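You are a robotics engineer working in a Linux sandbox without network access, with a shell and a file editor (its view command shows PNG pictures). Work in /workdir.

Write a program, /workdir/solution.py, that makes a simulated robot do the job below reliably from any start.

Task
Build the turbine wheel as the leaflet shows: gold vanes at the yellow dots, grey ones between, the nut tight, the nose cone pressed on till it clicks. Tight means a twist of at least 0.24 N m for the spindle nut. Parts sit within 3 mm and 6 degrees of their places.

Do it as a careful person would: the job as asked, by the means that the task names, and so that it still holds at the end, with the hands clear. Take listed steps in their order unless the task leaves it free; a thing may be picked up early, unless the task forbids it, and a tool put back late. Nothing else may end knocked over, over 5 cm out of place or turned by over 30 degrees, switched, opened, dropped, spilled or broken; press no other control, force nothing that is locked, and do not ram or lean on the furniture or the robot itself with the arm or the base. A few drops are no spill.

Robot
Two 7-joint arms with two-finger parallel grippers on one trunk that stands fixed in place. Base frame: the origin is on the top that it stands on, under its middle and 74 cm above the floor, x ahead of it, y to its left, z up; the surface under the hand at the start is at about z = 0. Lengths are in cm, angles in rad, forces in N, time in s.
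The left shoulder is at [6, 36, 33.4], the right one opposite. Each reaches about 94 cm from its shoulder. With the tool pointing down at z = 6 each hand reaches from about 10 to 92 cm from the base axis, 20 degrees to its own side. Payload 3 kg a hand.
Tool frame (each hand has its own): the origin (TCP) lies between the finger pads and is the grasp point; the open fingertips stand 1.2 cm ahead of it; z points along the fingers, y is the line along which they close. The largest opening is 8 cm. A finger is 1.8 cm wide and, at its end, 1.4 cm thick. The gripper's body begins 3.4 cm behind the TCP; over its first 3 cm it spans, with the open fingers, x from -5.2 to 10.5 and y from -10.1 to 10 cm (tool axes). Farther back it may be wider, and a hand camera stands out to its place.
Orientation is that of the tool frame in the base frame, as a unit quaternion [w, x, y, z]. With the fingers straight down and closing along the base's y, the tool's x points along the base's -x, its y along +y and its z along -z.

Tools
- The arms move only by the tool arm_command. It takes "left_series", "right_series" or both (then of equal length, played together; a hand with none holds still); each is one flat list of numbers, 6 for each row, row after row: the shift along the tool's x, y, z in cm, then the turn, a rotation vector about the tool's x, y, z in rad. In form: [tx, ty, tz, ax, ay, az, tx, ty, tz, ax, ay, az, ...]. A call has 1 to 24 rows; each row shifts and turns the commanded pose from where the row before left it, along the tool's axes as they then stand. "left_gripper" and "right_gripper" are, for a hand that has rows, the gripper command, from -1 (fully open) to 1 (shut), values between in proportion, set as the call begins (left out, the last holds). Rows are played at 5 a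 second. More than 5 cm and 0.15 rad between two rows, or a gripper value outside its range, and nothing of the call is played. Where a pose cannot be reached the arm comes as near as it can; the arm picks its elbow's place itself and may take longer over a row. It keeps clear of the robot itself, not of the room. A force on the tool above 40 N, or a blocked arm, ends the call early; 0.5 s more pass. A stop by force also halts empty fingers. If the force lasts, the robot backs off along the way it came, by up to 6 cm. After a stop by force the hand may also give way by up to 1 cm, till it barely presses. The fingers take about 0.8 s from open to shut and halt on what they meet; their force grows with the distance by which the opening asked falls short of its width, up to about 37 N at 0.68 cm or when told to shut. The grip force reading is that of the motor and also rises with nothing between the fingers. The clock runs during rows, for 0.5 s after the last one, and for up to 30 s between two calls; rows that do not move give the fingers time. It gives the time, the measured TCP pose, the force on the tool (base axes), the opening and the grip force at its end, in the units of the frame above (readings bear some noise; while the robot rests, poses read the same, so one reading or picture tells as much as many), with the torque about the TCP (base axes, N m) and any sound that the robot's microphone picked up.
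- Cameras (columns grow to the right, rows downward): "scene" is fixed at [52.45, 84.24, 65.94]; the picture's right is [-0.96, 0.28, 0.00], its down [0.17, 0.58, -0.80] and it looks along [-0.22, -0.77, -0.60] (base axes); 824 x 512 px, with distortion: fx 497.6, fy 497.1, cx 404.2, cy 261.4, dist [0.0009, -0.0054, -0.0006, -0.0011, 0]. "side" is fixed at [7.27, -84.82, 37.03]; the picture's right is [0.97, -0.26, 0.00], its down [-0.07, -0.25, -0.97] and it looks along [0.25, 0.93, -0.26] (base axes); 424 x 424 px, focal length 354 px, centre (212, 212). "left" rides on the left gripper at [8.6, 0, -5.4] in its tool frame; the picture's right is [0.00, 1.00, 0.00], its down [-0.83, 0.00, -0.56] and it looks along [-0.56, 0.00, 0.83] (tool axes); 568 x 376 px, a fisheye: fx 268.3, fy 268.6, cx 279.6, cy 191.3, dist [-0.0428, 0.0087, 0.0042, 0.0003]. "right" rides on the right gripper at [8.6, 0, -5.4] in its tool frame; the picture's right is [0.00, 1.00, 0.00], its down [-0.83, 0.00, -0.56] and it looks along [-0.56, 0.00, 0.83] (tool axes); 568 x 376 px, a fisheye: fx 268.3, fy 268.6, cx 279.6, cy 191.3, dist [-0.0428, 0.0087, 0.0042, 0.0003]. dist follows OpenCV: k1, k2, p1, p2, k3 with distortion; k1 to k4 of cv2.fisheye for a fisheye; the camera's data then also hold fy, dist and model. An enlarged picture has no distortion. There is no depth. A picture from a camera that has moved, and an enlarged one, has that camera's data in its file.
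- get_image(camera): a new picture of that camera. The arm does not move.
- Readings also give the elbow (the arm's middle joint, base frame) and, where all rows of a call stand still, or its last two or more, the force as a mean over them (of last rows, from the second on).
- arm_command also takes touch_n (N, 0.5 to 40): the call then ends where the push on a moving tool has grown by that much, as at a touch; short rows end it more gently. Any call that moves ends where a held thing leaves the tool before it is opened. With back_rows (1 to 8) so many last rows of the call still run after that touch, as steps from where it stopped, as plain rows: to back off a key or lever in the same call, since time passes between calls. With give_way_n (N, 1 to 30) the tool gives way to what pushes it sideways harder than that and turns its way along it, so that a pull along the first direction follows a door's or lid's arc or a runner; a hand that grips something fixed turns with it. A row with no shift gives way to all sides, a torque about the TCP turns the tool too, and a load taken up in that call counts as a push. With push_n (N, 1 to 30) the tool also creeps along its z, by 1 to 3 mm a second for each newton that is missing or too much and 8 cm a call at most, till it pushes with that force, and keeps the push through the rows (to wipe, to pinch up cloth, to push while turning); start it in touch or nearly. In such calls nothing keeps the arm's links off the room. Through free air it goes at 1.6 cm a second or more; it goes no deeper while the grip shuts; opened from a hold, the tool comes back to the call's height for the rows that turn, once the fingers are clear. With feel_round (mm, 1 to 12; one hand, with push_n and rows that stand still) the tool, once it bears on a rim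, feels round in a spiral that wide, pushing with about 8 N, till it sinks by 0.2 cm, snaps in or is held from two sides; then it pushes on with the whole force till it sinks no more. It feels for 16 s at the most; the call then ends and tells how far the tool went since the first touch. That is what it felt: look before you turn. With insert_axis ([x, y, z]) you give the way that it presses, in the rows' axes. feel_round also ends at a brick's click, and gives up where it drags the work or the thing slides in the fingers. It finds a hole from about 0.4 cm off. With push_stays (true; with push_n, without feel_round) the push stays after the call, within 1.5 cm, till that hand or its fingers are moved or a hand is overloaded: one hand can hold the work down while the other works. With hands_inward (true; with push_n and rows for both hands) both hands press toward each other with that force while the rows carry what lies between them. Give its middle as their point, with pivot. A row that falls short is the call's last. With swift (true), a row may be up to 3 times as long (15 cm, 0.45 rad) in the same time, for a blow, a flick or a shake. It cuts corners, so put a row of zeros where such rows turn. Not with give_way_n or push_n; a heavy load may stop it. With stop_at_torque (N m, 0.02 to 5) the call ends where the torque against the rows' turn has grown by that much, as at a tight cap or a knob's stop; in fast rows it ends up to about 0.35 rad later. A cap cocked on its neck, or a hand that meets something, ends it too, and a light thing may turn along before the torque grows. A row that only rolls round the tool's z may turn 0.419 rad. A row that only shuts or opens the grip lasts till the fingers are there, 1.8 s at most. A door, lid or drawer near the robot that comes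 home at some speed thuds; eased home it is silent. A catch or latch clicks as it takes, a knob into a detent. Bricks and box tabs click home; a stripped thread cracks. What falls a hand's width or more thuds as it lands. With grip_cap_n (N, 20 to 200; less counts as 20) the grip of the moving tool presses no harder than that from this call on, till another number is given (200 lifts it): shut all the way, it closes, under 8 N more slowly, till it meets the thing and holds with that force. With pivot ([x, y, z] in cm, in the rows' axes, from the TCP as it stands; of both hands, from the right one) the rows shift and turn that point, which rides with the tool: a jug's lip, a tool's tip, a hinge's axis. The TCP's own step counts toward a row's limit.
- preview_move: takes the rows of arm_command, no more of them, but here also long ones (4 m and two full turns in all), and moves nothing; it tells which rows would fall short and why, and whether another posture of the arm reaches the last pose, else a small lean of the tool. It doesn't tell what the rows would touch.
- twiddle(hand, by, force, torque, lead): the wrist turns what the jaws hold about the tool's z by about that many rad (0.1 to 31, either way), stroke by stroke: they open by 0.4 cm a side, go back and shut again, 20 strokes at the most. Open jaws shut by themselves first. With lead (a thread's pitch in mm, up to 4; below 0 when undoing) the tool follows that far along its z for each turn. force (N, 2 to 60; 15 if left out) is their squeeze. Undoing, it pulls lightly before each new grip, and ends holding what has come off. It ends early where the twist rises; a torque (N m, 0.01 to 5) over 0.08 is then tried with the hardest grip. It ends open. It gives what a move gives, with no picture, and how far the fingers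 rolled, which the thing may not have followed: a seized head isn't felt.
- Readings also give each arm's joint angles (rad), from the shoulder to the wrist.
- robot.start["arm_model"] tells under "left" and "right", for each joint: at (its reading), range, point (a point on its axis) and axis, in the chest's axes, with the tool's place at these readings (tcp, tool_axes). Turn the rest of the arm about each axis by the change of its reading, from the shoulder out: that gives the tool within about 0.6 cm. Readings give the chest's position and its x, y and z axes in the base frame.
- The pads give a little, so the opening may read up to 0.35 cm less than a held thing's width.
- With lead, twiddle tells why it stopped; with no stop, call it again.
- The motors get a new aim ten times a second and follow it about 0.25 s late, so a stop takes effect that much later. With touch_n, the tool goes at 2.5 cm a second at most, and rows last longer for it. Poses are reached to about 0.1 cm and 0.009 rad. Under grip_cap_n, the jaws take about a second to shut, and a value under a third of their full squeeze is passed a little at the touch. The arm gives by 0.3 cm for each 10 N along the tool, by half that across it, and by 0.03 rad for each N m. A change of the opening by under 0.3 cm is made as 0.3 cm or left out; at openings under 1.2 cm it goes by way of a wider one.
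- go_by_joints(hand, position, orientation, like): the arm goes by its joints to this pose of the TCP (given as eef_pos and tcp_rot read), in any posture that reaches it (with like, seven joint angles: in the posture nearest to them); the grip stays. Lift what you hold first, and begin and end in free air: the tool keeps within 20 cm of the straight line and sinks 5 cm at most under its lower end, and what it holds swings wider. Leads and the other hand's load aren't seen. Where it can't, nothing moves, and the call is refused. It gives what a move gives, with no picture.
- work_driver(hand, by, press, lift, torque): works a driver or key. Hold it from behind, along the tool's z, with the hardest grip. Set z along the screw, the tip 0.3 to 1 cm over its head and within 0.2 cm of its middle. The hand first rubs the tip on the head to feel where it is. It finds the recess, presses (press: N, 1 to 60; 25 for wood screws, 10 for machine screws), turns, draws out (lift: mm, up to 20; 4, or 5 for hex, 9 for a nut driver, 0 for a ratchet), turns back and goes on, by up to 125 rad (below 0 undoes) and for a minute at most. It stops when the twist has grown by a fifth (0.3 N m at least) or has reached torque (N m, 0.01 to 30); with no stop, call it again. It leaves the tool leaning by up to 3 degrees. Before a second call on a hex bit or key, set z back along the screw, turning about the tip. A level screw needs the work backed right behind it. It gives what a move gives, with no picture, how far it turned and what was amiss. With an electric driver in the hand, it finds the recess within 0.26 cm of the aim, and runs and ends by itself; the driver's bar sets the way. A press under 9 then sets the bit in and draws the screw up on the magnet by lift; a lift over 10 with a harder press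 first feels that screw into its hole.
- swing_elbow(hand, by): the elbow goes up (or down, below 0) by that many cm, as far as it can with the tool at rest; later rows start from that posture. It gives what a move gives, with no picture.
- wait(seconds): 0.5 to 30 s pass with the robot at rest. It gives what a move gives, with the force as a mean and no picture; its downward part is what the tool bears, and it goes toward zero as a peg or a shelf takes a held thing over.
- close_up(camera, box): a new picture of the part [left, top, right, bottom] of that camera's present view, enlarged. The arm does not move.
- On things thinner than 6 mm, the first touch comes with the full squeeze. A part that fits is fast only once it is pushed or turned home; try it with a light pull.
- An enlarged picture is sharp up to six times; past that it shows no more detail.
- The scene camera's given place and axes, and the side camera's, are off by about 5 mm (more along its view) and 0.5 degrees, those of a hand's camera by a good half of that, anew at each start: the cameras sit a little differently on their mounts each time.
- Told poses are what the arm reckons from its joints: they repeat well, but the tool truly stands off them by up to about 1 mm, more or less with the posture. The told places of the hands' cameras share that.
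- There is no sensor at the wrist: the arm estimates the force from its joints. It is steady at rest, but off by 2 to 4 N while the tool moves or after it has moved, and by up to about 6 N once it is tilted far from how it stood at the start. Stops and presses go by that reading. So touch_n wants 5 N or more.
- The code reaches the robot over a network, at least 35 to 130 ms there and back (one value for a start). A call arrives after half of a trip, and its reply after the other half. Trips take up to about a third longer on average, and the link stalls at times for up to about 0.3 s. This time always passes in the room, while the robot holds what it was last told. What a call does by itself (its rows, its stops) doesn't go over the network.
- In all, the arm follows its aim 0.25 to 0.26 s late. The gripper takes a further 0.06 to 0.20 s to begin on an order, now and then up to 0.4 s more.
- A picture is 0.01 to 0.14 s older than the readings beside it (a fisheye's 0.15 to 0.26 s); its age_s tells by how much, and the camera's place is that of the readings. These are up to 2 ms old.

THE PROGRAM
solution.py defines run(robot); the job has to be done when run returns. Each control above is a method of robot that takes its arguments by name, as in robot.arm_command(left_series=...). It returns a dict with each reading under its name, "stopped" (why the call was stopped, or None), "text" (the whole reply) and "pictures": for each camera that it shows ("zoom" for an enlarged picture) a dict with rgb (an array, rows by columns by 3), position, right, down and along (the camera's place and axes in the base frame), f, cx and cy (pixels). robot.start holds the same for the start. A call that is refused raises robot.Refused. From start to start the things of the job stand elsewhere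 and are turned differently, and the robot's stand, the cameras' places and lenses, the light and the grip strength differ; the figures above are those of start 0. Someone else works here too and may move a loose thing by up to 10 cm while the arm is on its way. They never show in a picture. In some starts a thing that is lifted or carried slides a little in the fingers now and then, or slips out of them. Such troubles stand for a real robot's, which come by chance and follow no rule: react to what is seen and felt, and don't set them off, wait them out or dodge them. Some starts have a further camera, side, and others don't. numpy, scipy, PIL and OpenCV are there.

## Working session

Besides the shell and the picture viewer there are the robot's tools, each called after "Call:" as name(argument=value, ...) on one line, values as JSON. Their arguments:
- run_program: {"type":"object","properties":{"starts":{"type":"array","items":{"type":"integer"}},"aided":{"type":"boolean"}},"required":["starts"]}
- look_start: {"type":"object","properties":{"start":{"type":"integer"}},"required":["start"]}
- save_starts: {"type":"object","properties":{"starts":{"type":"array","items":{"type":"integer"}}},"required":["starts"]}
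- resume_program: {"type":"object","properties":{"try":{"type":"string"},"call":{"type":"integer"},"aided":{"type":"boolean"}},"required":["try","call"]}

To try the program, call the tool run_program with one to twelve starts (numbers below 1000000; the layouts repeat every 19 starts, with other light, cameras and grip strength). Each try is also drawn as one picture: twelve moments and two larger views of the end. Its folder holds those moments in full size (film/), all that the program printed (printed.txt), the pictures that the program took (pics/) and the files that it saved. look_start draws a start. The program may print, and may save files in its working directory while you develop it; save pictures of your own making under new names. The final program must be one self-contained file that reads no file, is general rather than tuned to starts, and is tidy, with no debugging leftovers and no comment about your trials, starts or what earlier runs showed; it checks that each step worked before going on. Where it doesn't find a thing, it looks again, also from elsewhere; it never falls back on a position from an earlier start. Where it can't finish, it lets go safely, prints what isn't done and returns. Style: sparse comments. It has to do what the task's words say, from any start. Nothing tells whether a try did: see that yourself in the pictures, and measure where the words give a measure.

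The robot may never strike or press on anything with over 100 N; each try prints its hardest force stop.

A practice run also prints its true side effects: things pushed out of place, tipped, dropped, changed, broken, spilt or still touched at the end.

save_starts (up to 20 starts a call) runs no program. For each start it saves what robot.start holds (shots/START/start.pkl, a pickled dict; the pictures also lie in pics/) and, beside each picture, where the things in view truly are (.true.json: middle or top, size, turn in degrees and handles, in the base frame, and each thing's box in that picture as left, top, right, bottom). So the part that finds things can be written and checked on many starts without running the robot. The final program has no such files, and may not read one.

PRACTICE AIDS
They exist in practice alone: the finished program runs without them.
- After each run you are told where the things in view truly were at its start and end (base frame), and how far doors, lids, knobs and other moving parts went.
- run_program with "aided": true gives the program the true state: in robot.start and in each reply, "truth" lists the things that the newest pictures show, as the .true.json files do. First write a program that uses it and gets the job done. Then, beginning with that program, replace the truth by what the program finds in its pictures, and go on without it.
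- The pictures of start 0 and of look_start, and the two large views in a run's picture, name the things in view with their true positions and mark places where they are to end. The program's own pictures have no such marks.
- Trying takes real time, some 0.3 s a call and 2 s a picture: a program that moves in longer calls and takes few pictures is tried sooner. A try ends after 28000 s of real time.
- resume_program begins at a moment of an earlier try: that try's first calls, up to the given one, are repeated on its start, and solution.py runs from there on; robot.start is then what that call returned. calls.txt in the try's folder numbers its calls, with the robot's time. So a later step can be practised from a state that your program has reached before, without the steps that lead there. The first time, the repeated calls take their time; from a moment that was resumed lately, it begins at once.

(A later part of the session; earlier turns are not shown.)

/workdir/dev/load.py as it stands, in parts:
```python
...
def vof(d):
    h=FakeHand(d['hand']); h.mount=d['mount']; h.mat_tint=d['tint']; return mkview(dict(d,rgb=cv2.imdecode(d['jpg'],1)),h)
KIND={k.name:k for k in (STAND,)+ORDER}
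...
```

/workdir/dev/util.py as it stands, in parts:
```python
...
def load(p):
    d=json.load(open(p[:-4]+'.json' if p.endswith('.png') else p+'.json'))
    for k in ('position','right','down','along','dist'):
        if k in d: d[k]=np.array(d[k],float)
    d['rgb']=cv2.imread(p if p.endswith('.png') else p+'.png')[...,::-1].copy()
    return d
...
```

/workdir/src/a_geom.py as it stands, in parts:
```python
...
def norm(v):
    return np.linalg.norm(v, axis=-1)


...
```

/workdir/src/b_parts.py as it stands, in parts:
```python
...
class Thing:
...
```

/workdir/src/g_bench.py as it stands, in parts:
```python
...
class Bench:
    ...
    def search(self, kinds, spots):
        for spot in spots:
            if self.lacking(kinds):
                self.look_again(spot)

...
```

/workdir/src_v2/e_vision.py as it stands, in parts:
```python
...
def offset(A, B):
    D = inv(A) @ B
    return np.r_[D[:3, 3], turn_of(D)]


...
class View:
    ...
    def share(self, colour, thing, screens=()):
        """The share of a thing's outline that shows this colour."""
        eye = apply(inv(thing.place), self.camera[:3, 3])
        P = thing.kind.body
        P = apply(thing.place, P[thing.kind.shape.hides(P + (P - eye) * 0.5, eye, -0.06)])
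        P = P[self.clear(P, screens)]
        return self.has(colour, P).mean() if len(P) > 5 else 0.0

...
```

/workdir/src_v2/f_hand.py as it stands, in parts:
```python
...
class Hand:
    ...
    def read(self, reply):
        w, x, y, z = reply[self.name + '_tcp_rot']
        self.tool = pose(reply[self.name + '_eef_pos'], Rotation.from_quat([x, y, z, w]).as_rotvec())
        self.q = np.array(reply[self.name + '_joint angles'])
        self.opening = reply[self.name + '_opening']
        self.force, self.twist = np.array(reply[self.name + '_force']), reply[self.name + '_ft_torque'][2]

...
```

```bash
cd /workdir; cat > /tmp/a.py <<'E'
exec(open('/workdir/dev/load.py').read())
from multiprocessing import Pool
def one(d):
    D=pickle.load(open(d+'/views.pkl','rb')); out=[]; mode=None
    for l in open(d+'/trace.txt'):
        if l.startswith('=='): mode=l.split()[1]
        m=re.match(r' view (\d+)',l)
        if m and mode in('inspect','take'):
            i=int(m[1]); r=D[i]; md=mode; mode=None
            fs=[f for f in r['fits'] if f[0]=='locate']
            if not fs: continue
            f=fs[0]; v=vof(r); t=Thing(KIND[f[1]],f[3]); built=[Thing(KIND[n],p) for n,p in r['built']]
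            e=offset(f[2],f[3])
            out.append((md,f[1],d.split('/')[-1],i,f[4],v.share(t.kind.colour,t,built),v.share('mat',t,built),norm(e[:3]),norm(e[3:5])))
    return out
with Pool(8) as p: R=sum(p.map(one,sorted(glob.glob('/workdir/runs/03[35]_*'))),[])
for md in('inspect','take'):
  for k in ORDER:
    r=[x for x in R if x[0]==md and x[1]==k.name]
    if not r: continue
    A=np.array([x[4:] for x in r])
    print(md,k.name,len(r),'score',np.sort(A[:,0])[:4].round(2),'share',np.sort(A[:,1])[:5].round(2),'pos',np.sort(A[:,3])[-3:].round(2),'tilt',np.sort(A[:,4])[-3:].round(2))
print([x[:4]+(round(x[4],2),round(x[5],2)) for x in R if x[0]=='take' and (x[4]<0.6 or x[5]<0.5)])
E
nproc; python3 /tmp/a.py
```

```text
2
inspect sleeve 17 score [0.77 0.81 0.81 0.82] share [0.7  0.73 0.73 0.74 0.75] pos [0.06 0.07 0.08] tilt [0.02 0.02 0.03]
inspect disc 17 score [0.8  0.81 0.82 0.83] share [0.96 0.96 0.96 0.96 0.96] pos [0.05 0.06 0.07] tilt [0. 0. 0.]
inspect grey vane 190 score [0.67 0.67 0.7  0.7 ] share [0.   0.01 0.01 0.01 0.01] pos [0.19 0.2  0.21] tilt [0.05 0.05 0.05]
inspect cover plate 14 score [0.76 0.77 0.77 0.78] share [1. 1. 1. 1. 1.] pos [0.11 0.12 0.13] tilt [0. 0. 0.]
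inspect washer 15 score [0.77 0.78 0.8  0.8 ] share [1. 1. 1. 1. 1.] pos [0.11 0.13 0.67] tilt [0.01 0.01 0.01]
inspect nut 14 score [0.64 0.66 0.66 0.68] share [1. 1. 1. 1. 1.] pos [0.09 0.11 0.15] tilt [0.02 0.03 0.03]
inspect nose cone 13 score [0.8  0.82 0.84 0.84] share [1. 1. 1. 1. 1.] pos [0.13 0.14 0.17] tilt [0.02 0.02 0.02]
take sleeve 21 score [0.76 0.77 0.78 0.79] share [0.86 1.   1.   1.   1.  ] pos [0.18 0.33 0.33] tilt [0. 0. 0.]
take disc 17 score [0.82 0.85 0.85 0.86] share [0.94 0.94 0.94 0.95 0.95] pos [0.22 0.28 0.3 ] tilt [0. 0. 0.]
take grey vane 293 score [0.03 0.08 0.08 0.09] share [0. 0. 0. 0. 0.] pos [0.49 0.51 1.29] tilt [0. 0. 0.]
take cover plate 17 score [0.7  0.74 0.77 0.79] share [0.95 0.95 0.95 0.95 0.95] pos [0.21 0.23 0.27] tilt [0. 0. 0.]
take washer 23 score [0.78 0.79 0.8  0.84] share [0.84 0.9  0.9  0.91 0.91] pos [0.21 0.35 0.37] tilt [0. 0. 0.]
take nut 17 score [0.64 0.72 0.73 0.78] share [0.79 0.8  0.81 0.81 0.81] pos [0.18 0.21 0.21] tilt [0. 0. 0.]
take nose cone 16 score [0.85 0.86 0.87 0.88] share [1. 1. 1. 1. 1.] pos [0.13 0.14 0.18] tilt [0. 0. 0.]
[('take', 'grey vane', '033_start26', 17, np.float64(0.92), np.float64(0.0)), ('take', 'grey vane', '033_start26', 19, np.float64(0.87), np.float64(0.01)), ('take', 'grey vane', '033_start26', 27, np.float64(0.96), np.float64(0.01)), ('take', 'grey vane', '033_start26', 30, np.float64(0.96), np.float64(0.0)), ('take', 'grey vane', '033_start26', 33, np.float64(0.98), np.float64(0.01)), ('take', 'grey vane', '033_start26', 35, np.float64(0.97), np.float64(0.0)), ('take', 'grey vane', '033_start26', 38, np.float64(0.96), np.float64(0.01)), ('take', 'grey vane', '033_start26', 40, np.float64(0.96), np.float64(0.01)), ('take', 'grey vane', '033_start26', 43, np.float64(0.9), np.float64(0.0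)), ('take', 'grey vane', '033_start26', 45, np.float64(0.97), np.float64(0.0)), ('take', 'grey vane', '033_start26', 47, np.float64(0.85), np.float64(0.01)), ('take', 'grey vane', '033_start26', 49, np.float64(0.97), np.float64(0.01)), ('take', 'grey vane', '033_start27', 23, np.float64(0.97), np.float64(0.0)), ('take', 'grey vane', '033_start27', 26, np.float64(0.96), np.float64(0.0)), ('take', 'grey vane', '033_start27', 29, np.float64(0.95), np.float64(0.0)), ('take', 'grey vane', '033_start27', 32, np.float64(0.97), np.float64(0.01)), ('take', 'grey vane', '033_start27', 36, np.float64(0.96), np.float64(0.0)), ('take', 'grey vane', '033_start27', 39, np.float64(0.9), np.float64(0.01)), ('take', 'grey vane', '033_start27', 41, np.float64(0.97), np.float64(0.0)), ('take', 'grey vane', '033_start30', 18, np.float64(0.79), np.float64(0.0)), ('take', 'grey vane', '033_start30', 20, np.float64(0.09), np.float64(0.0)), ('take', 'grey vane', '033_start30', 32, np.float64(0.97), np.float64(0.01)), ('take', 'grey vane', '033_start30', 35, np.float64(0.97), np.float64(0.0)), ('take', 'grey vane', '033_start30', 38, np.float64(0.95), np.float64(0.0)), ('take', 'grey vane', '033_start30', 41, np.float64(0.87), np.float64(0.01)), ('take', 'grey vane', '033_start30', 43, np.float64(0.98), np.float64(0.01)), ('take', 'grey vane', '033_start30', 46, np.float64(0.97), np.float64(0.01)), ('take', 'grey vane', '033_start30', 48, np.float64(0.97), np.float64(0.0)), ('take', 'grey vane', '033_start30', 51, np.float64(0.84), np.float64(0.0)), ('take', 'grey vane', '033_start30', 53, np.float64(0.35), np.float64(0.0)), ('take', 'grey vane', '033_start30', 55, np.float64(0.4), np.float64(0.01)), ('take', 'grey vane', '033_start30', 61, np.float64(0.95), np.float64(0.5)), ('take', 'grey vane',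 '033_start30', 68, np.float64(0.95), np.float64(0.5)), ('take', 'grey vane', '033_start30', 74, np.float64(0.94), np.float64(0.5)), ('take', 'grey vane', '033_start32', 18, np.float64(0.91), np.float64(0.0)), ('take', 'grey vane', '033_start32', 20, np.float64(0.86), np.float64(0.02)), ('take', 'grey vane', '033_start32', 22, np.float64(0.83), np.float64(0.01)), ('take', 'grey vane', '033_start33', 18, np.float64(0.93), np.float64(0.01)), ('take', 'grey vane', '033_start33', 20, np.float64(0.91), np.float64(0.01)), ('take', 'grey vane', '033_start33', 33, np.float64(0.95), np.float64(0.0)), ('take', 'grey vane', '033_start33', 36, np.float64(0.97), np.float64(0.0)), ('take', 'grey vane', '033_start33', 39, np.float64(0.97), np.float64(0.0)), ('take', 'grey vane', '033_start33', 42, np.float64(0.97), np.float64(0.0)), ('take', 'grey vane', '033_start33', 45, np.float64(0.95), np.float64(0.0)), ('take', 'grey vane', '033_start33', 48, np.float64(0.87), np.float64(0.01)), ('take', 'grey vane', '033_start33', 50, np.float64(0.94), np.float64(0.0)), ('take', 'grey vane', '033_start33', 55, np.float64(0.08), np.float64(0.0)), ('take', 'grey vane', '033_start33', 57, np.float64(0.03), np.float64(0.0)), ('take', 'grey vane', '033_start33', 102, np.float64(0.08), np.float64(0.0)), ('take', 'grey vane', '033_start34', 17, np.float64(0.77), np.float64(0.02)), ('take', 'grey vane', '033_start34', 21, np.float64(0.9), np.float64(0.0)), ('take', 'grey vane', '033_start34', 31, np.float64(0.89), np.float64(0.0)), ('take', 'grey vane', '033_start34', 34, np.float64(0.91), np.float64(0.0)), ('take', 'grey vane', '033_start34', 37, np.float64(0.91), np.float64(0.0)), ('take', 'grey vane', '033_start34', 40, np.float64(0.8), np.float64(0.01)), ('take', 'grey vane', '033_start34', 42, np.float64(0.94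), np.float64(0.0)), ('take', 'grey vane', '033_start34', 45, np.float64(0.77), np.float64(0.01)), ('take', 'grey vane', '033_start34', 47, np.float64(0.95), np.float64(0.0)), ('take', 'grey vane', '033_start34', 50, np.float64(0.79), np.float64(0.0)), ('take', 'grey vane', '033_start34', 52, np.float64(0.9), np.float64(0.0)), ('take', 'grey vane', '033_start34', 64, np.float64(0.89), np.float64(0.48)), ('take', 'grey vane', '033_start34', 71, np.float64(0.9), np.float64(0.48)), ('take', 'grey vane', '035_start20', 23, np.float64(0.95), np.float64(0.0)), ('take', 'grey vane', '035_start20', 26, np.float64(0.97), np.float64(0.0)), ('take', 'grey vane', '035_start20', 29, np.float64(0.95), np.float64(0.0)), ('take', 'grey vane', '035_start20', 32, np.float64(0.98), np.float64(0.0)), ('take', 'grey vane', '035_start20', 37, np.float64(0.98), np.float64(0.0)), ('take', 'grey vane', '035_start20', 40, np.float64(0.97), np.float64(0.01)), ('take', 'grey vane', '035_start20', 47, np.float64(0.95), np.float64(0.49)), ('take', 'grey vane', '035_start20', 55, np.float64(0.95), np.float64(0.48)), ('take', 'grey vane', '035_start21', 13, np.float64(0.91), np.float64(0.01)), ('take', 'grey vane', '035_start21', 23, np.float64(0.95), np.float64(0.0)), ('take', 'grey vane', '035_start21', 26, np.float64(0.95), np.float64(0.0)), ('take', 'grey vane', '035_start21', 29, np.float64(0.96), np.float64(0.0)), ('take', 'grey vane', '035_start21', 32, np.float64(0.95), np.float64(0.01)), ('take', 'grey vane', '035_start21', 35, np.float64(0.96), np.float64(0.0)), ('take', 'grey vane', '035_start21', 38, np.float64(0.95), np.float64(0.0)), ('take', 'grey vane', '035_start22', 14, np.float64(0.91), np.float64(0.0)), ('take', 'grey vane', '035_start22', 26, np.float64(0.97), np.float64(0.01)), ('take',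 'grey vane', '035_start22', 29, np.float64(0.97), np.float64(0.0)), ('take', 'grey vane', '035_start22', 32, np.float64(0.95), np.float64(0.0)), ('take', 'grey vane', '035_start22', 35, np.float64(0.95), np.float64(0.0)), ('take', 'grey vane', '035_start22', 38, np.float64(0.93), np.float64(0.0)), ('take', 'grey vane', '035_start22', 40, np.float64(0.97), np.float64(0.01)), ('take', 'grey vane', '035_start22', 43, np.float64(0.96), np.float64(0.01)), ('take', 'grey vane', '035_start22', 57, np.float64(0.91), np.float64(0.49)), ('take', 'grey vane', '035_start23', 16, np.float64(0.88), np.float64(0.0)), ('take', 'grey vane', '035_start23', 18, np.float64(0.87), np.float64(0.0)), ('take', 'grey vane', '035_start23', 20, np.float64(0.85), np.float64(0.0)), ('take', 'grey vane', '035_start23', 26, np.float64(0.95), np.float64(0.01)), ('take', 'grey vane', '035_start23', 34, np.float64(0.93), np.float64(0.01)), ('take', 'grey vane', '035_start23', 37, np.float64(0.94), np.float64(0.0)), ('take', 'grey vane', '035_start23', 40, np.float64(0.94), np.float64(0.0)), ('take', 'grey vane', '035_start23', 43, np.float64(0.96), np.float64(0.0)), ('take', 'grey vane', '035_start23', 46, np.float64(0.82), np.float64(0.0)), ('take', 'grey vane', '035_start23', 48, np.float64(0.94), np.float64(0.0)), ('take', 'grey vane', '035_start23', 51, np.float64(0.91), np.float64(0.0)), ('take', 'grey vane', '035_start23', 53, np.float64(0.85), np.float64(0.0)), ('take', 'grey vane', '035_start23', 55, np.float64(0.97), np.float64(0.01)), ('take', 'grey vane', '035_start24', 21, np.float64(0.96), np.float64(0.01)), ('take', 'grey vane', '035_start24', 24, np.float64(0.96), np.float64(0.01)), ('take', 'grey vane', '035_start24', 27, np.float64(0.93), np.float64(0.0)), ('take', 'grey vane', '035_start24',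 30, np.float64(0.97), np.float64(0.0)), ('take', 'grey vane', '035_start24', 33, np.float64(0.95), np.float64(0.0)), ('take', 'grey vane', '035_start24', 36, np.float64(0.88), np.float64(0.0)), ('take', 'grey vane', '035_start24', 38, np.float64(0.98), np.float64(0.0)), ('take', 'grey vane', '035_start24', 47, np.float64(0.93), np.float64(0.5)), ('take', 'grey vane', '035_start24', 53, np.float64(0.97), np.float64(0.49)), ('take', 'grey vane', '035_start25', 22, np.float64(0.92), np.float64(0.0)), ('take', 'grey vane', '035_start25', 30, np.float64(0.97), np.float64(0.0)), ('take', 'grey vane', '035_start25', 33, np.float64(0.95), np.float64(0.0)), ('take', 'grey vane', '035_start25', 36, np.float64(0.96), np.float64(0.0)), ('take', 'grey vane', '035_start25', 39, np.float64(0.97), np.float64(0.0)), ('take', 'grey vane', '035_start25', 42, np.float64(0.97), np.float64(0.01)), ('take', 'grey vane', '035_start25', 45, np.float64(0.95), np.float64(0.01)), ('take', 'grey vane', '035_start25', 60, np.float64(0.94), np.float64(0.46)), ('take', 'grey vane', '035_start25', 66, np.float64(0.91), np.float64(0.5)), ('take', 'grey vane', '035_start26', 17, np.float64(0.89), np.float64(0.0)), ('take', 'grey vane', '035_start26', 19, np.float64(0.83), np.float64(0.01)), ('take', 'grey vane', '035_start26', 27, np.float64(0.96), np.float64(0.01)), ('take', 'grey vane', '035_start26', 30, np.float64(0.96), np.float64(0.01)), ('take', 'grey vane', '035_start26', 33, np.float64(0.97), np.float64(0.01)), ('take', 'grey vane', '035_start26', 36, np.float64(0.86), np.float64(0.01)), ('take', 'grey vane', '035_start26', 38, np.float64(0.96), np.float64(0.01)), ('take', 'grey vane', '035_start26', 42, np.float64(0.96), np.float64(0.0)), ('take', 'grey vane', '035_start26', 44, np.float64(0.96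), np.float64(0.0)), ('take', 'grey vane', '035_start26', 48, np.float64(0.88), np.float64(0.0)), ('take', 'grey vane', '035_start26', 50, np.float64(0.95), np.float64(0.01)), ('take', 'grey vane', '035_start28', 12, np.float64(0.9), np.float64(0.0)), ('take', 'grey vane', '035_start28', 14, np.float64(0.92), np.float64(0.0)), ('take', 'grey vane', '035_start28', 22, np.float64(0.94), np.float64(0.0)), ('take', 'grey vane', '035_start28', 25, np.float64(0.96), np.float64(0.0)), ('take', 'grey vane', '035_start28', 28, np.float64(0.96), np.float64(0.0)), ('take', 'grey vane', '035_start28', 31, np.float64(0.95), np.float64(0.0)), ('take', 'grey vane', '035_start28', 34, np.float64(0.93), np.float64(0.0)), ('take', 'grey vane', '035_start28', 37, np.float64(0.96), np.float64(0.0)), ('take', 'grey vane', '035_start28', 49, np.float64(0.93), np.float64(0.5)), ('take', 'grey vane', '035_start29', 17, np.float64(0.89), np.float64(0.0)), ('take', 'grey vane', '035_start29', 27, np.float64(0.97), np.float64(0.0)), ('take', 'grey vane', '035_start29', 30, np.float64(0.95), np.float64(0.01)), ('take', 'grey vane', '035_start29', 33, np.float64(0.94), np.float64(0.0)), ('take', 'grey vane', '035_start29', 36, np.float64(0.97), np.float64(0.0)), ('take', 'grey vane', '035_start29', 39, np.float64(0.95), np.float64(0.0)), ('take', 'grey vane', '035_start29', 42, np.float64(0.96), np.float64(0.01)), ('take', 'grey vane', '035_start29', 48, np.float64(0.91), np.float64(0.5)), ('take', 'grey vane', '035_start31', 13, np.float64(0.87), np.float64(0.0)), ('take', 'grey vane', '035_start31', 21, np.float64(0.95), np.float64(0.0)), ('take', 'grey vane', '035_start31', 24, np.float64(0.93), np.float64(0.0)), ('take', 'grey vane', '035_start31', 27, np.float64(0.94), np.float64(0.0)), ('take',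 'grey vane', '035_start31', 30, np.float64(0.96), np.float64(0.0)), ('take', 'grey vane', '035_start31', 33, np.float64(0.93), np.float64(0.01)), ('take', 'grey vane', '035_start31', 36, np.float64(0.95), np.float64(0.0)), ('take', 'grey vane', '035_start32', 15, np.float64(0.85), np.float64(0.02)), ('take', 'grey vane', '035_start32', 17, np.float64(0.83), np.float64(0.02)), ('take', 'grey vane', '035_start32', 19, np.float64(0.91), np.float64(0.0)), ('take', 'grey vane', '035_start32', 27, np.float64(0.96), np.float64(0.0)), ('take', 'grey vane', '035_start32', 30, np.float64(0.97), np.float64(0.01)), ('take', 'grey vane', '035_start32', 33, np.float64(0.95), np.float64(0.0)), ('take', 'grey vane', '035_start32', 36, np.float64(0.94), np.float64(0.0)), ('take', 'grey vane', '035_start32', 39, np.float64(0.83), np.float64(0.0)), ('take', 'grey vane', '035_start32', 41, np.float64(0.93), np.float64(0.01)), ('take', 'grey vane', '035_start32', 44, np.float64(0.88), np.float64(0.01)), ('take', 'grey vane', '035_start32', 46, np.float64(0.96), np.float64(0.0)), ('take', 'grey vane', '035_start32', 49, np.float64(0.94), np.float64(0.48)), ('take', 'grey vane', '035_start32', 52, np.float64(0.94), np.float64(0.5)), ('take', 'grey vane', '035_start32', 63, np.float64(0.91), np.float64(0.48)), ('take', 'grey vane', '035_start32', 68, np.float64(0.93), np.float64(0.44)), ('take', 'grey vane', '035_start33', 18, np.float64(0.93), np.float64(0.0)), ('take', 'grey vane', '035_start33', 20, np.float64(0.88), np.float64(0.0)), ('take', 'grey vane', '035_start33', 30, np.float64(0.94), np.float64(0.0)), ('take', 'grey vane', '035_start33', 33, np.float64(0.95), np.float64(0.0)), ('take', 'grey vane', '035_start33', 35, np.float64(0.97), np.float64(0.0)), ('take', 'grey vane', '035_start33',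 38, np.float64(0.96), np.float64(0.0)), ('take', 'grey vane', '035_start33', 41, np.float64(0.96), np.float64(0.01)), ('take', 'grey vane', '035_start33', 44, np.float64(0.97), np.float64(0.0)), ('take', 'grey vane', '035_start33', 47, np.float64(0.87), np.float64(0.0)), ('take', 'grey vane', '035_start33', 49, np.float64(0.96), np.float64(0.0))]
```

```bash
cd /workdir; grep -n "caught on the way" -B14 -A12 runs/035_start32/trace.txt | cut -c1-200; grep -n "caught on the way" -B12 -A2 runs/035_start20/trace.txt | cut -c1-200
```

```text
858-  t=908 r arm_com {} -> [ 39.88 -22.09   9.29] F[ 0.4  0.4 -1.8] M0.03 o=4.29 g=31.5  
859-== fit_in ['right'] cpu 65
860-  go right cost 0.39 q [ 0.832  0.075  0.164  2.432 -0.021  0.635 -2.65 ] park [5]
861-  t=909 r go_by_j {} -> [ 39.89 -22.05  20.95] F[ 0.6  0.4 -1.7] M0.2 o=4.29 g=31.9  
862-  t=911 r go_by_j {} -> [32.5   4.97 17.59] F[ 1.  -1.6 -1. ] M0.28 o=4.29 g=31.4  
863-  t=912 r wait {'seconds': 0.5} -> [32.52  4.87 17.56] F[ 1.9 -1.4 -1.1] M0.22 o=4.29 g=31.6  
864- view 75 f=402 tool-aim [-0.022  0.109  0.01  -0.002 -0.     0.002]
865-   fit washer score 0.69 off [-0.126 -0.013 -0.023 -0.001  0.003 -0.   ]
866-   locate washer score 0.76 off [-0.098 -0.01   0.009 -0.002 -0.012  0.   ]
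867-   fit stand score 0.80 off [ 0.03  -0.001  0.01   0.    -0.     0.001]
868-  t=914 r arm_com {} -> [32.55  5.18 17.46] F[ 1.  -0.7 -1.1] M0.15 o=4.29 g=32.2  
869-  t=919 r arm_com {'touch_n': 8} -> [32.47  5.1  13.54] F[-0.8 -0.8  0.8] M0.37 o=4.29 g=32.1 STOP stopped in row 18 (right hand): the force on the tool changed by as much as was asked; the comman
870-  t=920 r arm_com {'touch_n': 8} -> [32.47  5.09 13.5 ] F[ 1.7 -3.3 -1. ] M0.14 o=4.29 g=32.4 STOP stopped in row 3 (right hand): the force on the tool changed by as much as was asked; the command
871-  t=921 r arm_com {} -> [32.45  5.18 17.53] F[ 0.9 -1.  -2.5] M0.07 o=4.29 g=31.4  
872:!! SETBACK the washer caught on the way in
873-== fit_in ['right'] cpu 65
874-  go right cost 0.92 q [ 0.847  0.075  0.149  2.432 -0.019  0.635 -3.175] park [5]
875-  t=923 r go_by_j {} -> [32.46  4.98 17.59] F[ 0.2 -0.5 -0.8] M0.17 o=4.29 g=31.9  
876-  t=924 r wait {'seconds': 0.5} -> [32.47  4.97 17.57] F[ 0.1 -0.6 -0.7] M0.17 o=4.29 g=31.7  
877- view 76 f=413 tool-aim [-0.012 -0.01  -0.     0.002 -0.002  0.005]
878-   fit washer score 0.75 off [-0.053 -0.01  -0.019  0.003  0.045 -0.   ]
879-   locate washer score 0.77 off [-0.08  -0.012 -0.039  0.004  0.052  0.   ]
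880-   fit stand score 0.81 off [ 0.018  0.001  0.013  0.001 -0.001  0.   ]
881-  t=925 r arm_com {} -> [32.57  5.09 17.54] F[ 0.1 -0.6 -1.2] M0.19 o=4.29 g=32.2  
882-  t=931 r arm_com {'touch_n': 8} -> [32.48  5.05 11.49] F[0.3 0.3 0. ] M0.39 o=4.29 g=32.6  
883-  t=932 r arm_com {'right_gripper': -0.2875000000000001} -> [32.48  5.04 11.49] F[0.4 0.3 1.1] M0.38 o=5.11 g=0.2  
884-  t=934 r arm_com {} -> [32.55  5.   17.52] F[-0.6  0.1 -0.4] M-0.06 o=5.11 g=0.1  
--
1014-  t=1286 r arm_com {'right_gripper': 1.0} -> [39.53 35.28  1.41] F[-0.1 -0.4  0.1] M0.26 o=3.55 g=32.0  
1015-  t=1288 r arm_com {} -> [39.58 35.19  9.31] F[ 1.2 -0.3 -2.2] M0.22 o=3.55 g=32.0  
1016-== fit_in ['right'] cpu 69
1017-  go right cost 0.79 q [ 1.031  0.074 -0.034  2.432  0.004  0.635 -0.05 ] park [5]
1018-  t=1291 r go_by_j {} -> [32.44  4.97 17.61] F[ 0.7  1.8 -1.7] M0.23 o=3.55 g=31.9  
1019-  t=1292 r wait {'seconds': 0.5} -> [32.45  5.   17.6 ] F[ 0.7  1.7 -1.7] M0.23 o=3.55 g=32.0  
1020- view 82 f=407 tool-aim [-0.004  0.043 -0.03   0.001  0.005  0.001]
1021-   fit nose cone score 0.77 off [-0.101 -0.006 -0.023  0.002 -0.016 -0.   ]
1022-   locate nose cone score 0.72 off [-0.174 -0.004 -0.022  0.004  0.041  0.   ]
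1023-   fit stand score 0.82 off [ 0.006  0.023  0.002 -0.    -0.     0.   ]
1024-  t=1293 r arm_com {} -> [32.46  4.87 17.67] F[ 1.2  1.  -1.4] M0.18 o=3.55 g=32.1  
1025-  t=1297 r arm_com {'touch_n': 8} -> [32.41  4.77 14.92] F[0.  0.3 1.6] M0.37 o=3.55 g=32.4 STOP stopped in row 13 (right hand): the force on the tool changed by as much as was asked; the command
1026-  t=1298 r arm_com {'touch_n': 8} -> [32.42  4.78 14.91] F[-0.3  0.5  1.3] M0.37 o=3.55 g=32.0 STOP stopped in row 3 (right hand): the force on the tool changed by as much as was asked; the comma
1027-  t=1299 r arm_com {} -> [32.4   4.73 17.65] F[ 0.1  1.6 -2. ] M0.06 o=3.55 g=32.3  
1028:!! SETBACK the nose cone caught on the way in
1029-== fit_in ['right'] cpu 69
1030-  go right cost 1.11 q [ 1.016  0.074 -0.019  2.432  0.002  0.635  0.475] park [0]
1031-  t=1302 l go_by_j {} -> [21.34 82.38 45.74] F[-0.6  0.  -0.5] M0.02 o=8.0 g=0.1  
1032-  t=1304 r go_by_j {} -> [32.45  4.98 17.55] F[-0.1  0.  -2.4] M0.13 o=3.55 g=32.3  
1033-  t=1305 r wait {'seconds': 0.5} -> [32.47  4.97 17.54] F[ 0.1  0.  -1.8] M0.12 o=3.55 g=32.8  
1034- view 83 f=403 tool-aim [ 0.015  0.003  0.03   0.004 -0.001 -0.003]
1035-   fit nose cone score 0.76 off [ 0.007  0.002  0.009 -0.003 -0.    -0.   ]
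1036-   locate nose cone score 0.77 off [ 0.003  0.003  0.01  -0.003  0.003 -0.   ]
1037-   fit stand score 0.86 off [ 0.     0.032  0.009  0.     0.    -0.002]
1038-  t=1306 r arm_com {} -> [32.32  4.91 17.71] F[ 0.9 -0.6 -0.5] M-0.06 o=3.55 g=32.2  
1039-  t=1310 r arm_com {'touch_n': 8} -> [32.43  4.98 14.74] F[ 1.4  0.4 -1.4] M0.14 o=3.55 g=32.3 STOP stopped in row 15 (right hand): the force on the tool changed by as much as was asked; the comm
1040-  t=1311 r arm_com {'touch_n': 8} -> [32.47  4.99 14.12] F[3.5 4.3 1.4] M0.33 o=3.55 g=31.6  
857-== fit_in ['left'] cpu 42
858-  go left cost 0.31 q [ 0.763  0.05   0.089  2.465 -0.008  0.627 -1.25 ] park [8]
859-  t=1002 l go_by_j {} -> [37.45 -0.04 17.59] F[-0.1 -2.6 -1.2] M-0.06 o=3.56 g=25.0  
860-  t=1003 l wait {'seconds': 0.5} -> [37.43  0.02 17.59] F[-0.6 -2.9 -1.6] M-0.04 o=3.56 g=25.3  
861- view 79 f=390 tool-aim [ 0.018 -0.032 -0.02  -0.003 -0.    -0.002]
862-   fit nose cone score 0.73 off [-0.06   0.006  0.002 -0.004 -0.012  0.   ]
863-   locate nose cone score 0.72 off [-0.071  0.008 -0.006 -0.003 -0.01   0.001]
864-   fit stand score 0.63 off [-0.041 -0.038 -0.008 -0.001 -0.    -0.   ]
865-  t=1005 l arm_com {} -> [37.54 -0.05 17.54] F[ 0.6 -2.3 -1.9] M-0.1 o=3.56 g=25.1  
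866-  t=1008 l arm_com {'touch_n': 8} -> [37.5  -0.03 14.74] F[-1.2 -1.9 -0.7] M-0.03 o=3.56 g=25.3 STOP stopped in row 14 (left hand): the force on the tool changed by as much as was asked; the comma
867-  t=1009 l arm_com {'touch_n': 8} -> [37.5  -0.06 14.7 ] F[ 0.  -1.   0.5] M-0.03 o=3.56 g=24.8 STOP stopped in row 2 (left hand): the force on the tool changed by as much as was asked; the comman
868-  t=1010 l arm_com {} -> [37.47 -0.1  17.6 ] F[ 1.2 -1.1 -0.1] M-0.23 o=3.56 g=25.7  
869:!! SETBACK the nose cone caught on the way in
870-== fit_in ['left'] cpu 42
871-  go left cost 0.81 q [ 0.808  0.05   0.044  2.465 -0.004  0.627 -2.3  ] park [8]
872-  t=1013 l go_by_j {} -> [37.43 -0.07 17.62] F[ 0.6 -2.4 -0.1] M-0.08 o=3.56 g=25.1  
873-  t=1014 l wait {'seconds': 0.5} -> [37.43 -0.06 17.61] F[ 0.5 -2.3 -0.1] M-0.08 o=3.56 g=25.2  
874- view 80 f=398 tool-aim [-0.018  0.049 -0.04   0.002  0.    -0.001]
875-   fit nose cone score 0.76 off [-0.002 -0.003  0.003  0.002 -0.006 -0.   ]
876-   locate nose cone score 0.76 off [ 0.001 -0.002  0.003  0.002 -0.008 -0.   ]
877-   fit stand score 0.88 off [ 0.065 -0.022  0.006  0.001 -0.001 -0.   ]
878-  t=1015 l arm_com {} -> [37.57  0.02 17.55] F[-0.7 -1.7 -0.7] M0.05 o=3.56 g=24.7  
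879-  t=1019 l arm_com {'touch_n': 8} -> [37.61  0.08 14.74] F[-0.7 -2.2 -0.5] M0.02 o=3.56 g=24.7 STOP stopped in row 13 (left hand): the force on the tool changed by as much as was asked; the comman
880-  t=1020 l arm_com {'touch_n': 8} -> [37.61  0.06 14.73] F[-0.1 -1.3 -0.2] M-0.07 o=3.54 g=24.6 STOP stopped in row 2 (left hand): the force on the tool changed by as much as was asked; the comman
881-  t=1021 l arm_com {} -> [37.61  0.06 17.49] F[ 0.2 -3.1 -1.9] M-0.04 o=3.54 g=25.0  
882:!! SETBACK the nose cone caught on the way in
883-== set_aside ['left'] cpu 42
884-  go left cost 0.41 q [ 1.081  0.642  0.01   1.78   0.004  0.741 -2.575] park [8]
```

```bash
cd /workdir; cat > /tmp/a.py <<'E'
import glob,re,numpy as np
R=[]
for d in sorted(glob.glob('runs/035_*')):
    L=open(d+'/trace.txt').read().splitlines()
    pos=lambda l:np.array(re.search(r'-> \[(.*?)\]',l)[1].split(),float)
    mode=''
    for i,l in enumerate(L):
        if l.startswith('=='): mode=l
        if mode.startswith('== take') and 'touch_n' in l and 'STOP' not in l and ', 0.0,' in mode.replace('np.float64(','').replace(')',''):
            try: a,b,c=pos(L[i-2]),pos(L[i-1]),pos(l)
            except Exception: continue
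            R.append((np.linalg.norm((b-a)[:2]),np.linalg.norm((c-b)[:2]),np.linalg.norm((c-a)[:2])))
R=np.array(R); print(len(R),np.percentile(R,[50,90,99],axis=0).round(3))
E
python3 /tmp/a.py
```

```text
248 [[0.05  0.041 0.05 ]
 [0.09  0.081 0.083]
 [0.129 0.108 0.12 ]]
```

```bash
cd /workdir; cat > /tmp/a.py <<'E'
import glob,re,numpy as np
np.set_printoptions(precision=3,suppress=True,linewidth=190)
R=[]
for d in sorted(glob.glob('runs/035_*')):
    mode='';last=None
    for l in open(d+'/trace.txt'):
        if l.startswith('=='): mode=l.split()[1]; ml=l
        m=re.match(r' view .*\[(.*)\]',l)
        if m:
            o=np.array(m[1].split(),float)
            if mode=='fit_in' and last is None: last=o
            if mode=='inspect' and last is not None:
                if 'nut' not in ml: R.append((last,o))
                last=None
R=np.array(R); print(len(R))
print('mean',R.mean(0)); print('std',R.std(0)); print('corr',np.array([np.corrcoef(R[:,0,k],R[:,1,k])[0,1] for k in range(6)]))
print('diff std',(R[:,0]-R[:,1]).std(0))
E
python3 /tmp/a.py
```

```text
200
mean [[ 0.005  0.001 -0.    -0.     0.001  0.   ]
 [ 0.01   0.002  0.017  0.    -0.     0.   ]]
std [[0.029 0.031 0.025 0.002 0.002 0.003]
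 [0.048 0.04  0.064 0.002 0.002 0.002]]
corr [0.098 0.26  0.075 0.141 0.109 0.068]
diff std [0.054 0.044 0.067 0.003 0.003 0.004]
```

```bash
cd /workdir; cat > /tmp/a.py <<'E'
import glob,re,numpy as np
n=0;lifts=0
for d in sorted(glob.glob('runs/0[23]*/trace.txt')):
    L=open(d).read().splitlines(); g=None; prev=None
    for i,l in enumerate(L):
        m=re.match(r'\s+t=(\d+) (\w) (\w+).*-> \[(.*?)\]',l)
        if l.startswith('=='): mode=l.split()[1]; what=l[:60] if mode=='take' else what if 'what' in dir() else ''
        if not m: continue
        p=np.array(m[4].split(),float)
        if "gripper': 1.0" in l and mode=='take': g=(int(m[1]),p,m[2]); path=0; prev=p; lifts+=1; k=0; continue
        if g and m[2]==g[2]:
            path+=np.linalg.norm(p-prev); prev=p; k+=1
            if 'held thing left' in l: print(d[5:17],mode,what[8:30],'dt',int(m[1])-g[0],'calls',k,'path',round(path),'z',p[2],'dist',np.linalg.norm((p-g[1])[:2]).round(), 'thud' in l+L[i+1]+L[i+2]); g=None
            elif 'gripper' in l: g=None
print(lifts)
E
python3 /tmp/a.py; grep -n "slipped out" -B7 runs/035_start22/trace.txt | head -9 | cut -c1-170
```

```text
025_start7/t take [('gold vane', 'left', dt 1 calls 1 path 5 z 6.67 dist 0.0 False
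027_start11/ take [('gold vane', 'right' dt 1 calls 1 path 8 z 9.46 dist 0.0 False
027_start7/t take [('disc', 'right', arr dt 1 calls 1 path 7 z 11.07 dist 0.0 False
027_start7/t take [('gold vane', 'left', dt 2 calls 1 path 7 z 9.03 dist 0.0 False
027_start7/t take [('grey vane', 'right' dt 2 calls 1 path 9 z 8.25 dist 6.0 False
033_start26/ take [('gold vane', 'left', dt 1 calls 1 path 6 z 7.52 dist 0.0 False
033_start26/ fit_in [('gold vane', 'right' dt 4 calls 2 path 13 z 11.0 dist 4.0 False
033_start27/ take [('gold vane', 'left', dt 2 calls 1 path 8 z 8.92 dist 0.0 False
033_start33/ fit_in [('gold vane', 'left', dt 5 calls 3 path 44 z 30.62 dist 23.0 True
033_start34/ take [('gold vane', 'right' dt 2 calls 1 path 8 z 8.53 dist 4.0 False
033_start34/ take [('grey vane', 'left', dt 1 calls 1 path 6 z 7.2 dist 0.0 False
033_start34/ take [('grey vane', 'right' dt 1 calls 1 path 5 z 7.12 dist 0.0 False
035_start21/ fit_in [('grey vane', 'right' dt 5 calls 2 path 15 z 10.87 dist 7.0 False
035_start22/ set_aside [('gold vane', 'right' dt 8 calls 5 path 77 z 4.63 dist 51.0 False
035_start22/ take [('grey vane', 'right' dt 1 calls 1 path 8 z 9.54 dist 0.0 False
035_start23/ take [('gold vane', 'left', dt 1 calls 1 path 6 z 6.87 dist 0.0 False
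035_start23/ set_aside [('gold vane', 'right' dt 7 calls 3 path 61 z 14.58 dist 49.0 True
035_start33/ fit_in [('gold vane', 'right' dt 4 calls 2 path 29 z 12.1 dist 21.0 True
035_start33/ take [('grey vane', 'right' dt 2 calls 1 path 7 z 9.14 dist 0.0 False
035_start33/ take [('nut', 'right', arra dt 1 calls 1 path 5 z 6.88 dist 0.0 False
035_start33/ take [('nut', 'right', arra dt 2 calls 1 path 8 z 9.38 dist 0.0 False
519
108-  t=113 r arm_com {} -> [23.45  7.16  9.32] F[-0.1 -1.8 -0.8] M-0.17 o=2.56 g=32.7  
109-== set_aside ['right'] cpu 13
110-  go right cost 0.29 q [-0.047  0.113 -0.002  2.702  0.001  0.327 -0.05 ] park [0]
111-  t=115 r go_by_j {} -> [23.46  7.21 21.04] F[ 0.5 -0.1 -1. ] M-0.04 o=2.56 g=32.6  
112-  t=117 r go_by_j {} -> [ 46.57 -38.05   9.43] F[ 1.6 -0.4 -1. ] M-0.07 o=2.56 g=33.0  
113-  t=118 r arm_com {} -> [ 46.62 -38.01   5.38] F[ 0.3 -1.5  0.8] M-0.01 o=2.56 g=33.4  
114-  t=119 r arm_com {'touch_n': 8} -> [ 46.63 -38.02   4.63] F[-0.3 -0.7  0.4] M-0.05 o=0.0 g=26.4 STOP stopped in row 3 (right hand): the held thing left the tool; the
115:!! SETBACK the gold vane slipped out of the fingers
--
```

```bash
cd /workdir; cat > /tmp/a.py <<'E'
import glob,re,numpy as np
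for d in sorted(glob.glob('runs/03[35]*/trace.txt')):
    L=open(d).read().splitlines(); out=[]
    for i,l in enumerate(L):
        if l.startswith('=='): mode=l.split()[1]
        m=re.match(r'   locate (.*) score ([\d.]+) off \[(.*)\]',l)
        if m and mode=='fit_in':
            o=np.array(m[3].split(),float)
            if np.linalg.norm(o[:3])>0.25 or np.linalg.norm(o[3:])>0.1: out.append((m[1][-5:],float(m[2]),o[[0,2,4]].round(2).tolist()))
    print(d[5:17],out)
E
python3 /tmp/a.py; for r in 033_start33 035_start21 035_start23 035_start33 033_start26; do grep -n "held thing left" -B3 runs/$r/trace.txt | grep -A3 -B3 "go_by_j.*held thing left" | cut -c1-130 | head -4; echo; done
```

```text
033_start26/ []
033_start27/ []
033_start30/ [(' vane', 0.7, [0.11, 0.24, 0.01]), (' cone', 0.74, [-0.18, 0.11, 0.17])]
033_start32/ []
033_start33/ [('leeve', 0.78, [0.0, -0.39, 0.02])]
033_start34/ [(' vane', 0.91, [0.34, -1.03, -0.36]), (' cone', 0.73, [-0.18, 0.06, 0.18])]
035_start20/ []
035_start21/ [(' cone', 0.72, [-0.2, 0.04, 0.16])]
035_start22/ []
035_start23/ []
035_start24/ []
035_start25/ []
035_start26/ [('asher', 0.79, [0.03, -0.37, -0.02])]
035_start28/ [(' cone', 0.71, [-0.22, 0.08, 0.18])]
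035_start29/ []
035_start31/ []
035_start32/ []
035_start33/ [(' cone', 0.73, [-0.17, 0.05, 0.17])]
525-== fit_in ['left'] cpu 49
526-  go left cost 0.80 q [ 0.433  0.687  0.685  1.839 -0.578  0.825 -3.3  ] park [0]
527-  t=538 l go_by_j {} -> [61.5  20.47 21.  ] F[ 1.6 -0.9 -0.7] M0.06 o=2.55 g=41.5  
528:  t=540 l go_by_j {} -> [52.79 -1.34 30.62] F[-0.3 -1.4  0.2] M-0.03 o=0.0 g=31.3 STOP stopped (left hand): the held thing lef

435-  t=444 r arm_com {} -> [ 47.95 -27.07   9.95] F[ 0.8  0.6 -0.1] M-0.12 o=2.56 g=31.0  
436-== fit_in ['right'] cpu 27
437-  go right cost 0.37 q [ 0.466  0.073  0.089  2.641 -0.016  0.428 -1.525] park [2]
438:  t=447 r go_by_j {} -> [ 46.   -20.78  10.87] F[0.  0.7 0.3] M0.05 o=0.0 g=24.1 STOP stopped (right hand): the held thing lef

542-== set_aside ['right'] cpu 49
543-  go right cost 0.51 q [ 0.151  0.108  0.099  2.627  0.101  0.702 -2.975] park [10]
544-  t=564 r go_by_j {} -> [46.95  4.44 21.  ] F[-0.7 -1.7 -2.3] M-0.1 o=2.26 g=28.1  
545:  t=566 r go_by_j {} -> [ 47.36 -11.48  14.58] F[-0.4  1.4  0.5] M-0.07 o=0.0 g=19.7 STOP stopped (right hand): the held thing

324-  t=336 r arm_com {} -> [50.89 22.04  9.93] F[-0.8  2.3  0.1] M-0.05 o=2.55 g=41.0  
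325-== fit_in ['right'] cpu 32
326-  go right cost 0.31 q [ 0.664  0.24  -0.009  2.386  0.004  0.516 -3.   ] park [2]
327:  t=338 r go_by_j {} -> [49.14  1.6  12.1 ] F[-0.8 -0.9  0.9] M-0.09 o=0.0 g=30.4 STOP stopped (right hand): the held thing le

523-  t=593 r arm_com {} -> [42.45 32.64  9.88] F[ 0.1  0.1 -0.4] M-0.14 o=2.55 g=35.4  
524-== fit_in ['right'] cpu 54
525-  go right cost 0.88 q [ 0.402  0.322  0.694  2.368 -0.392  0.557 -3.3  ] park [1]
526:  t=595 r go_by_j {} -> [41.53 28.23 11.  ] F[-0.9  0.6  0.4] M0.02 o=0.0 g=26.9 STOP stopped (right hand): the held thing lef
```

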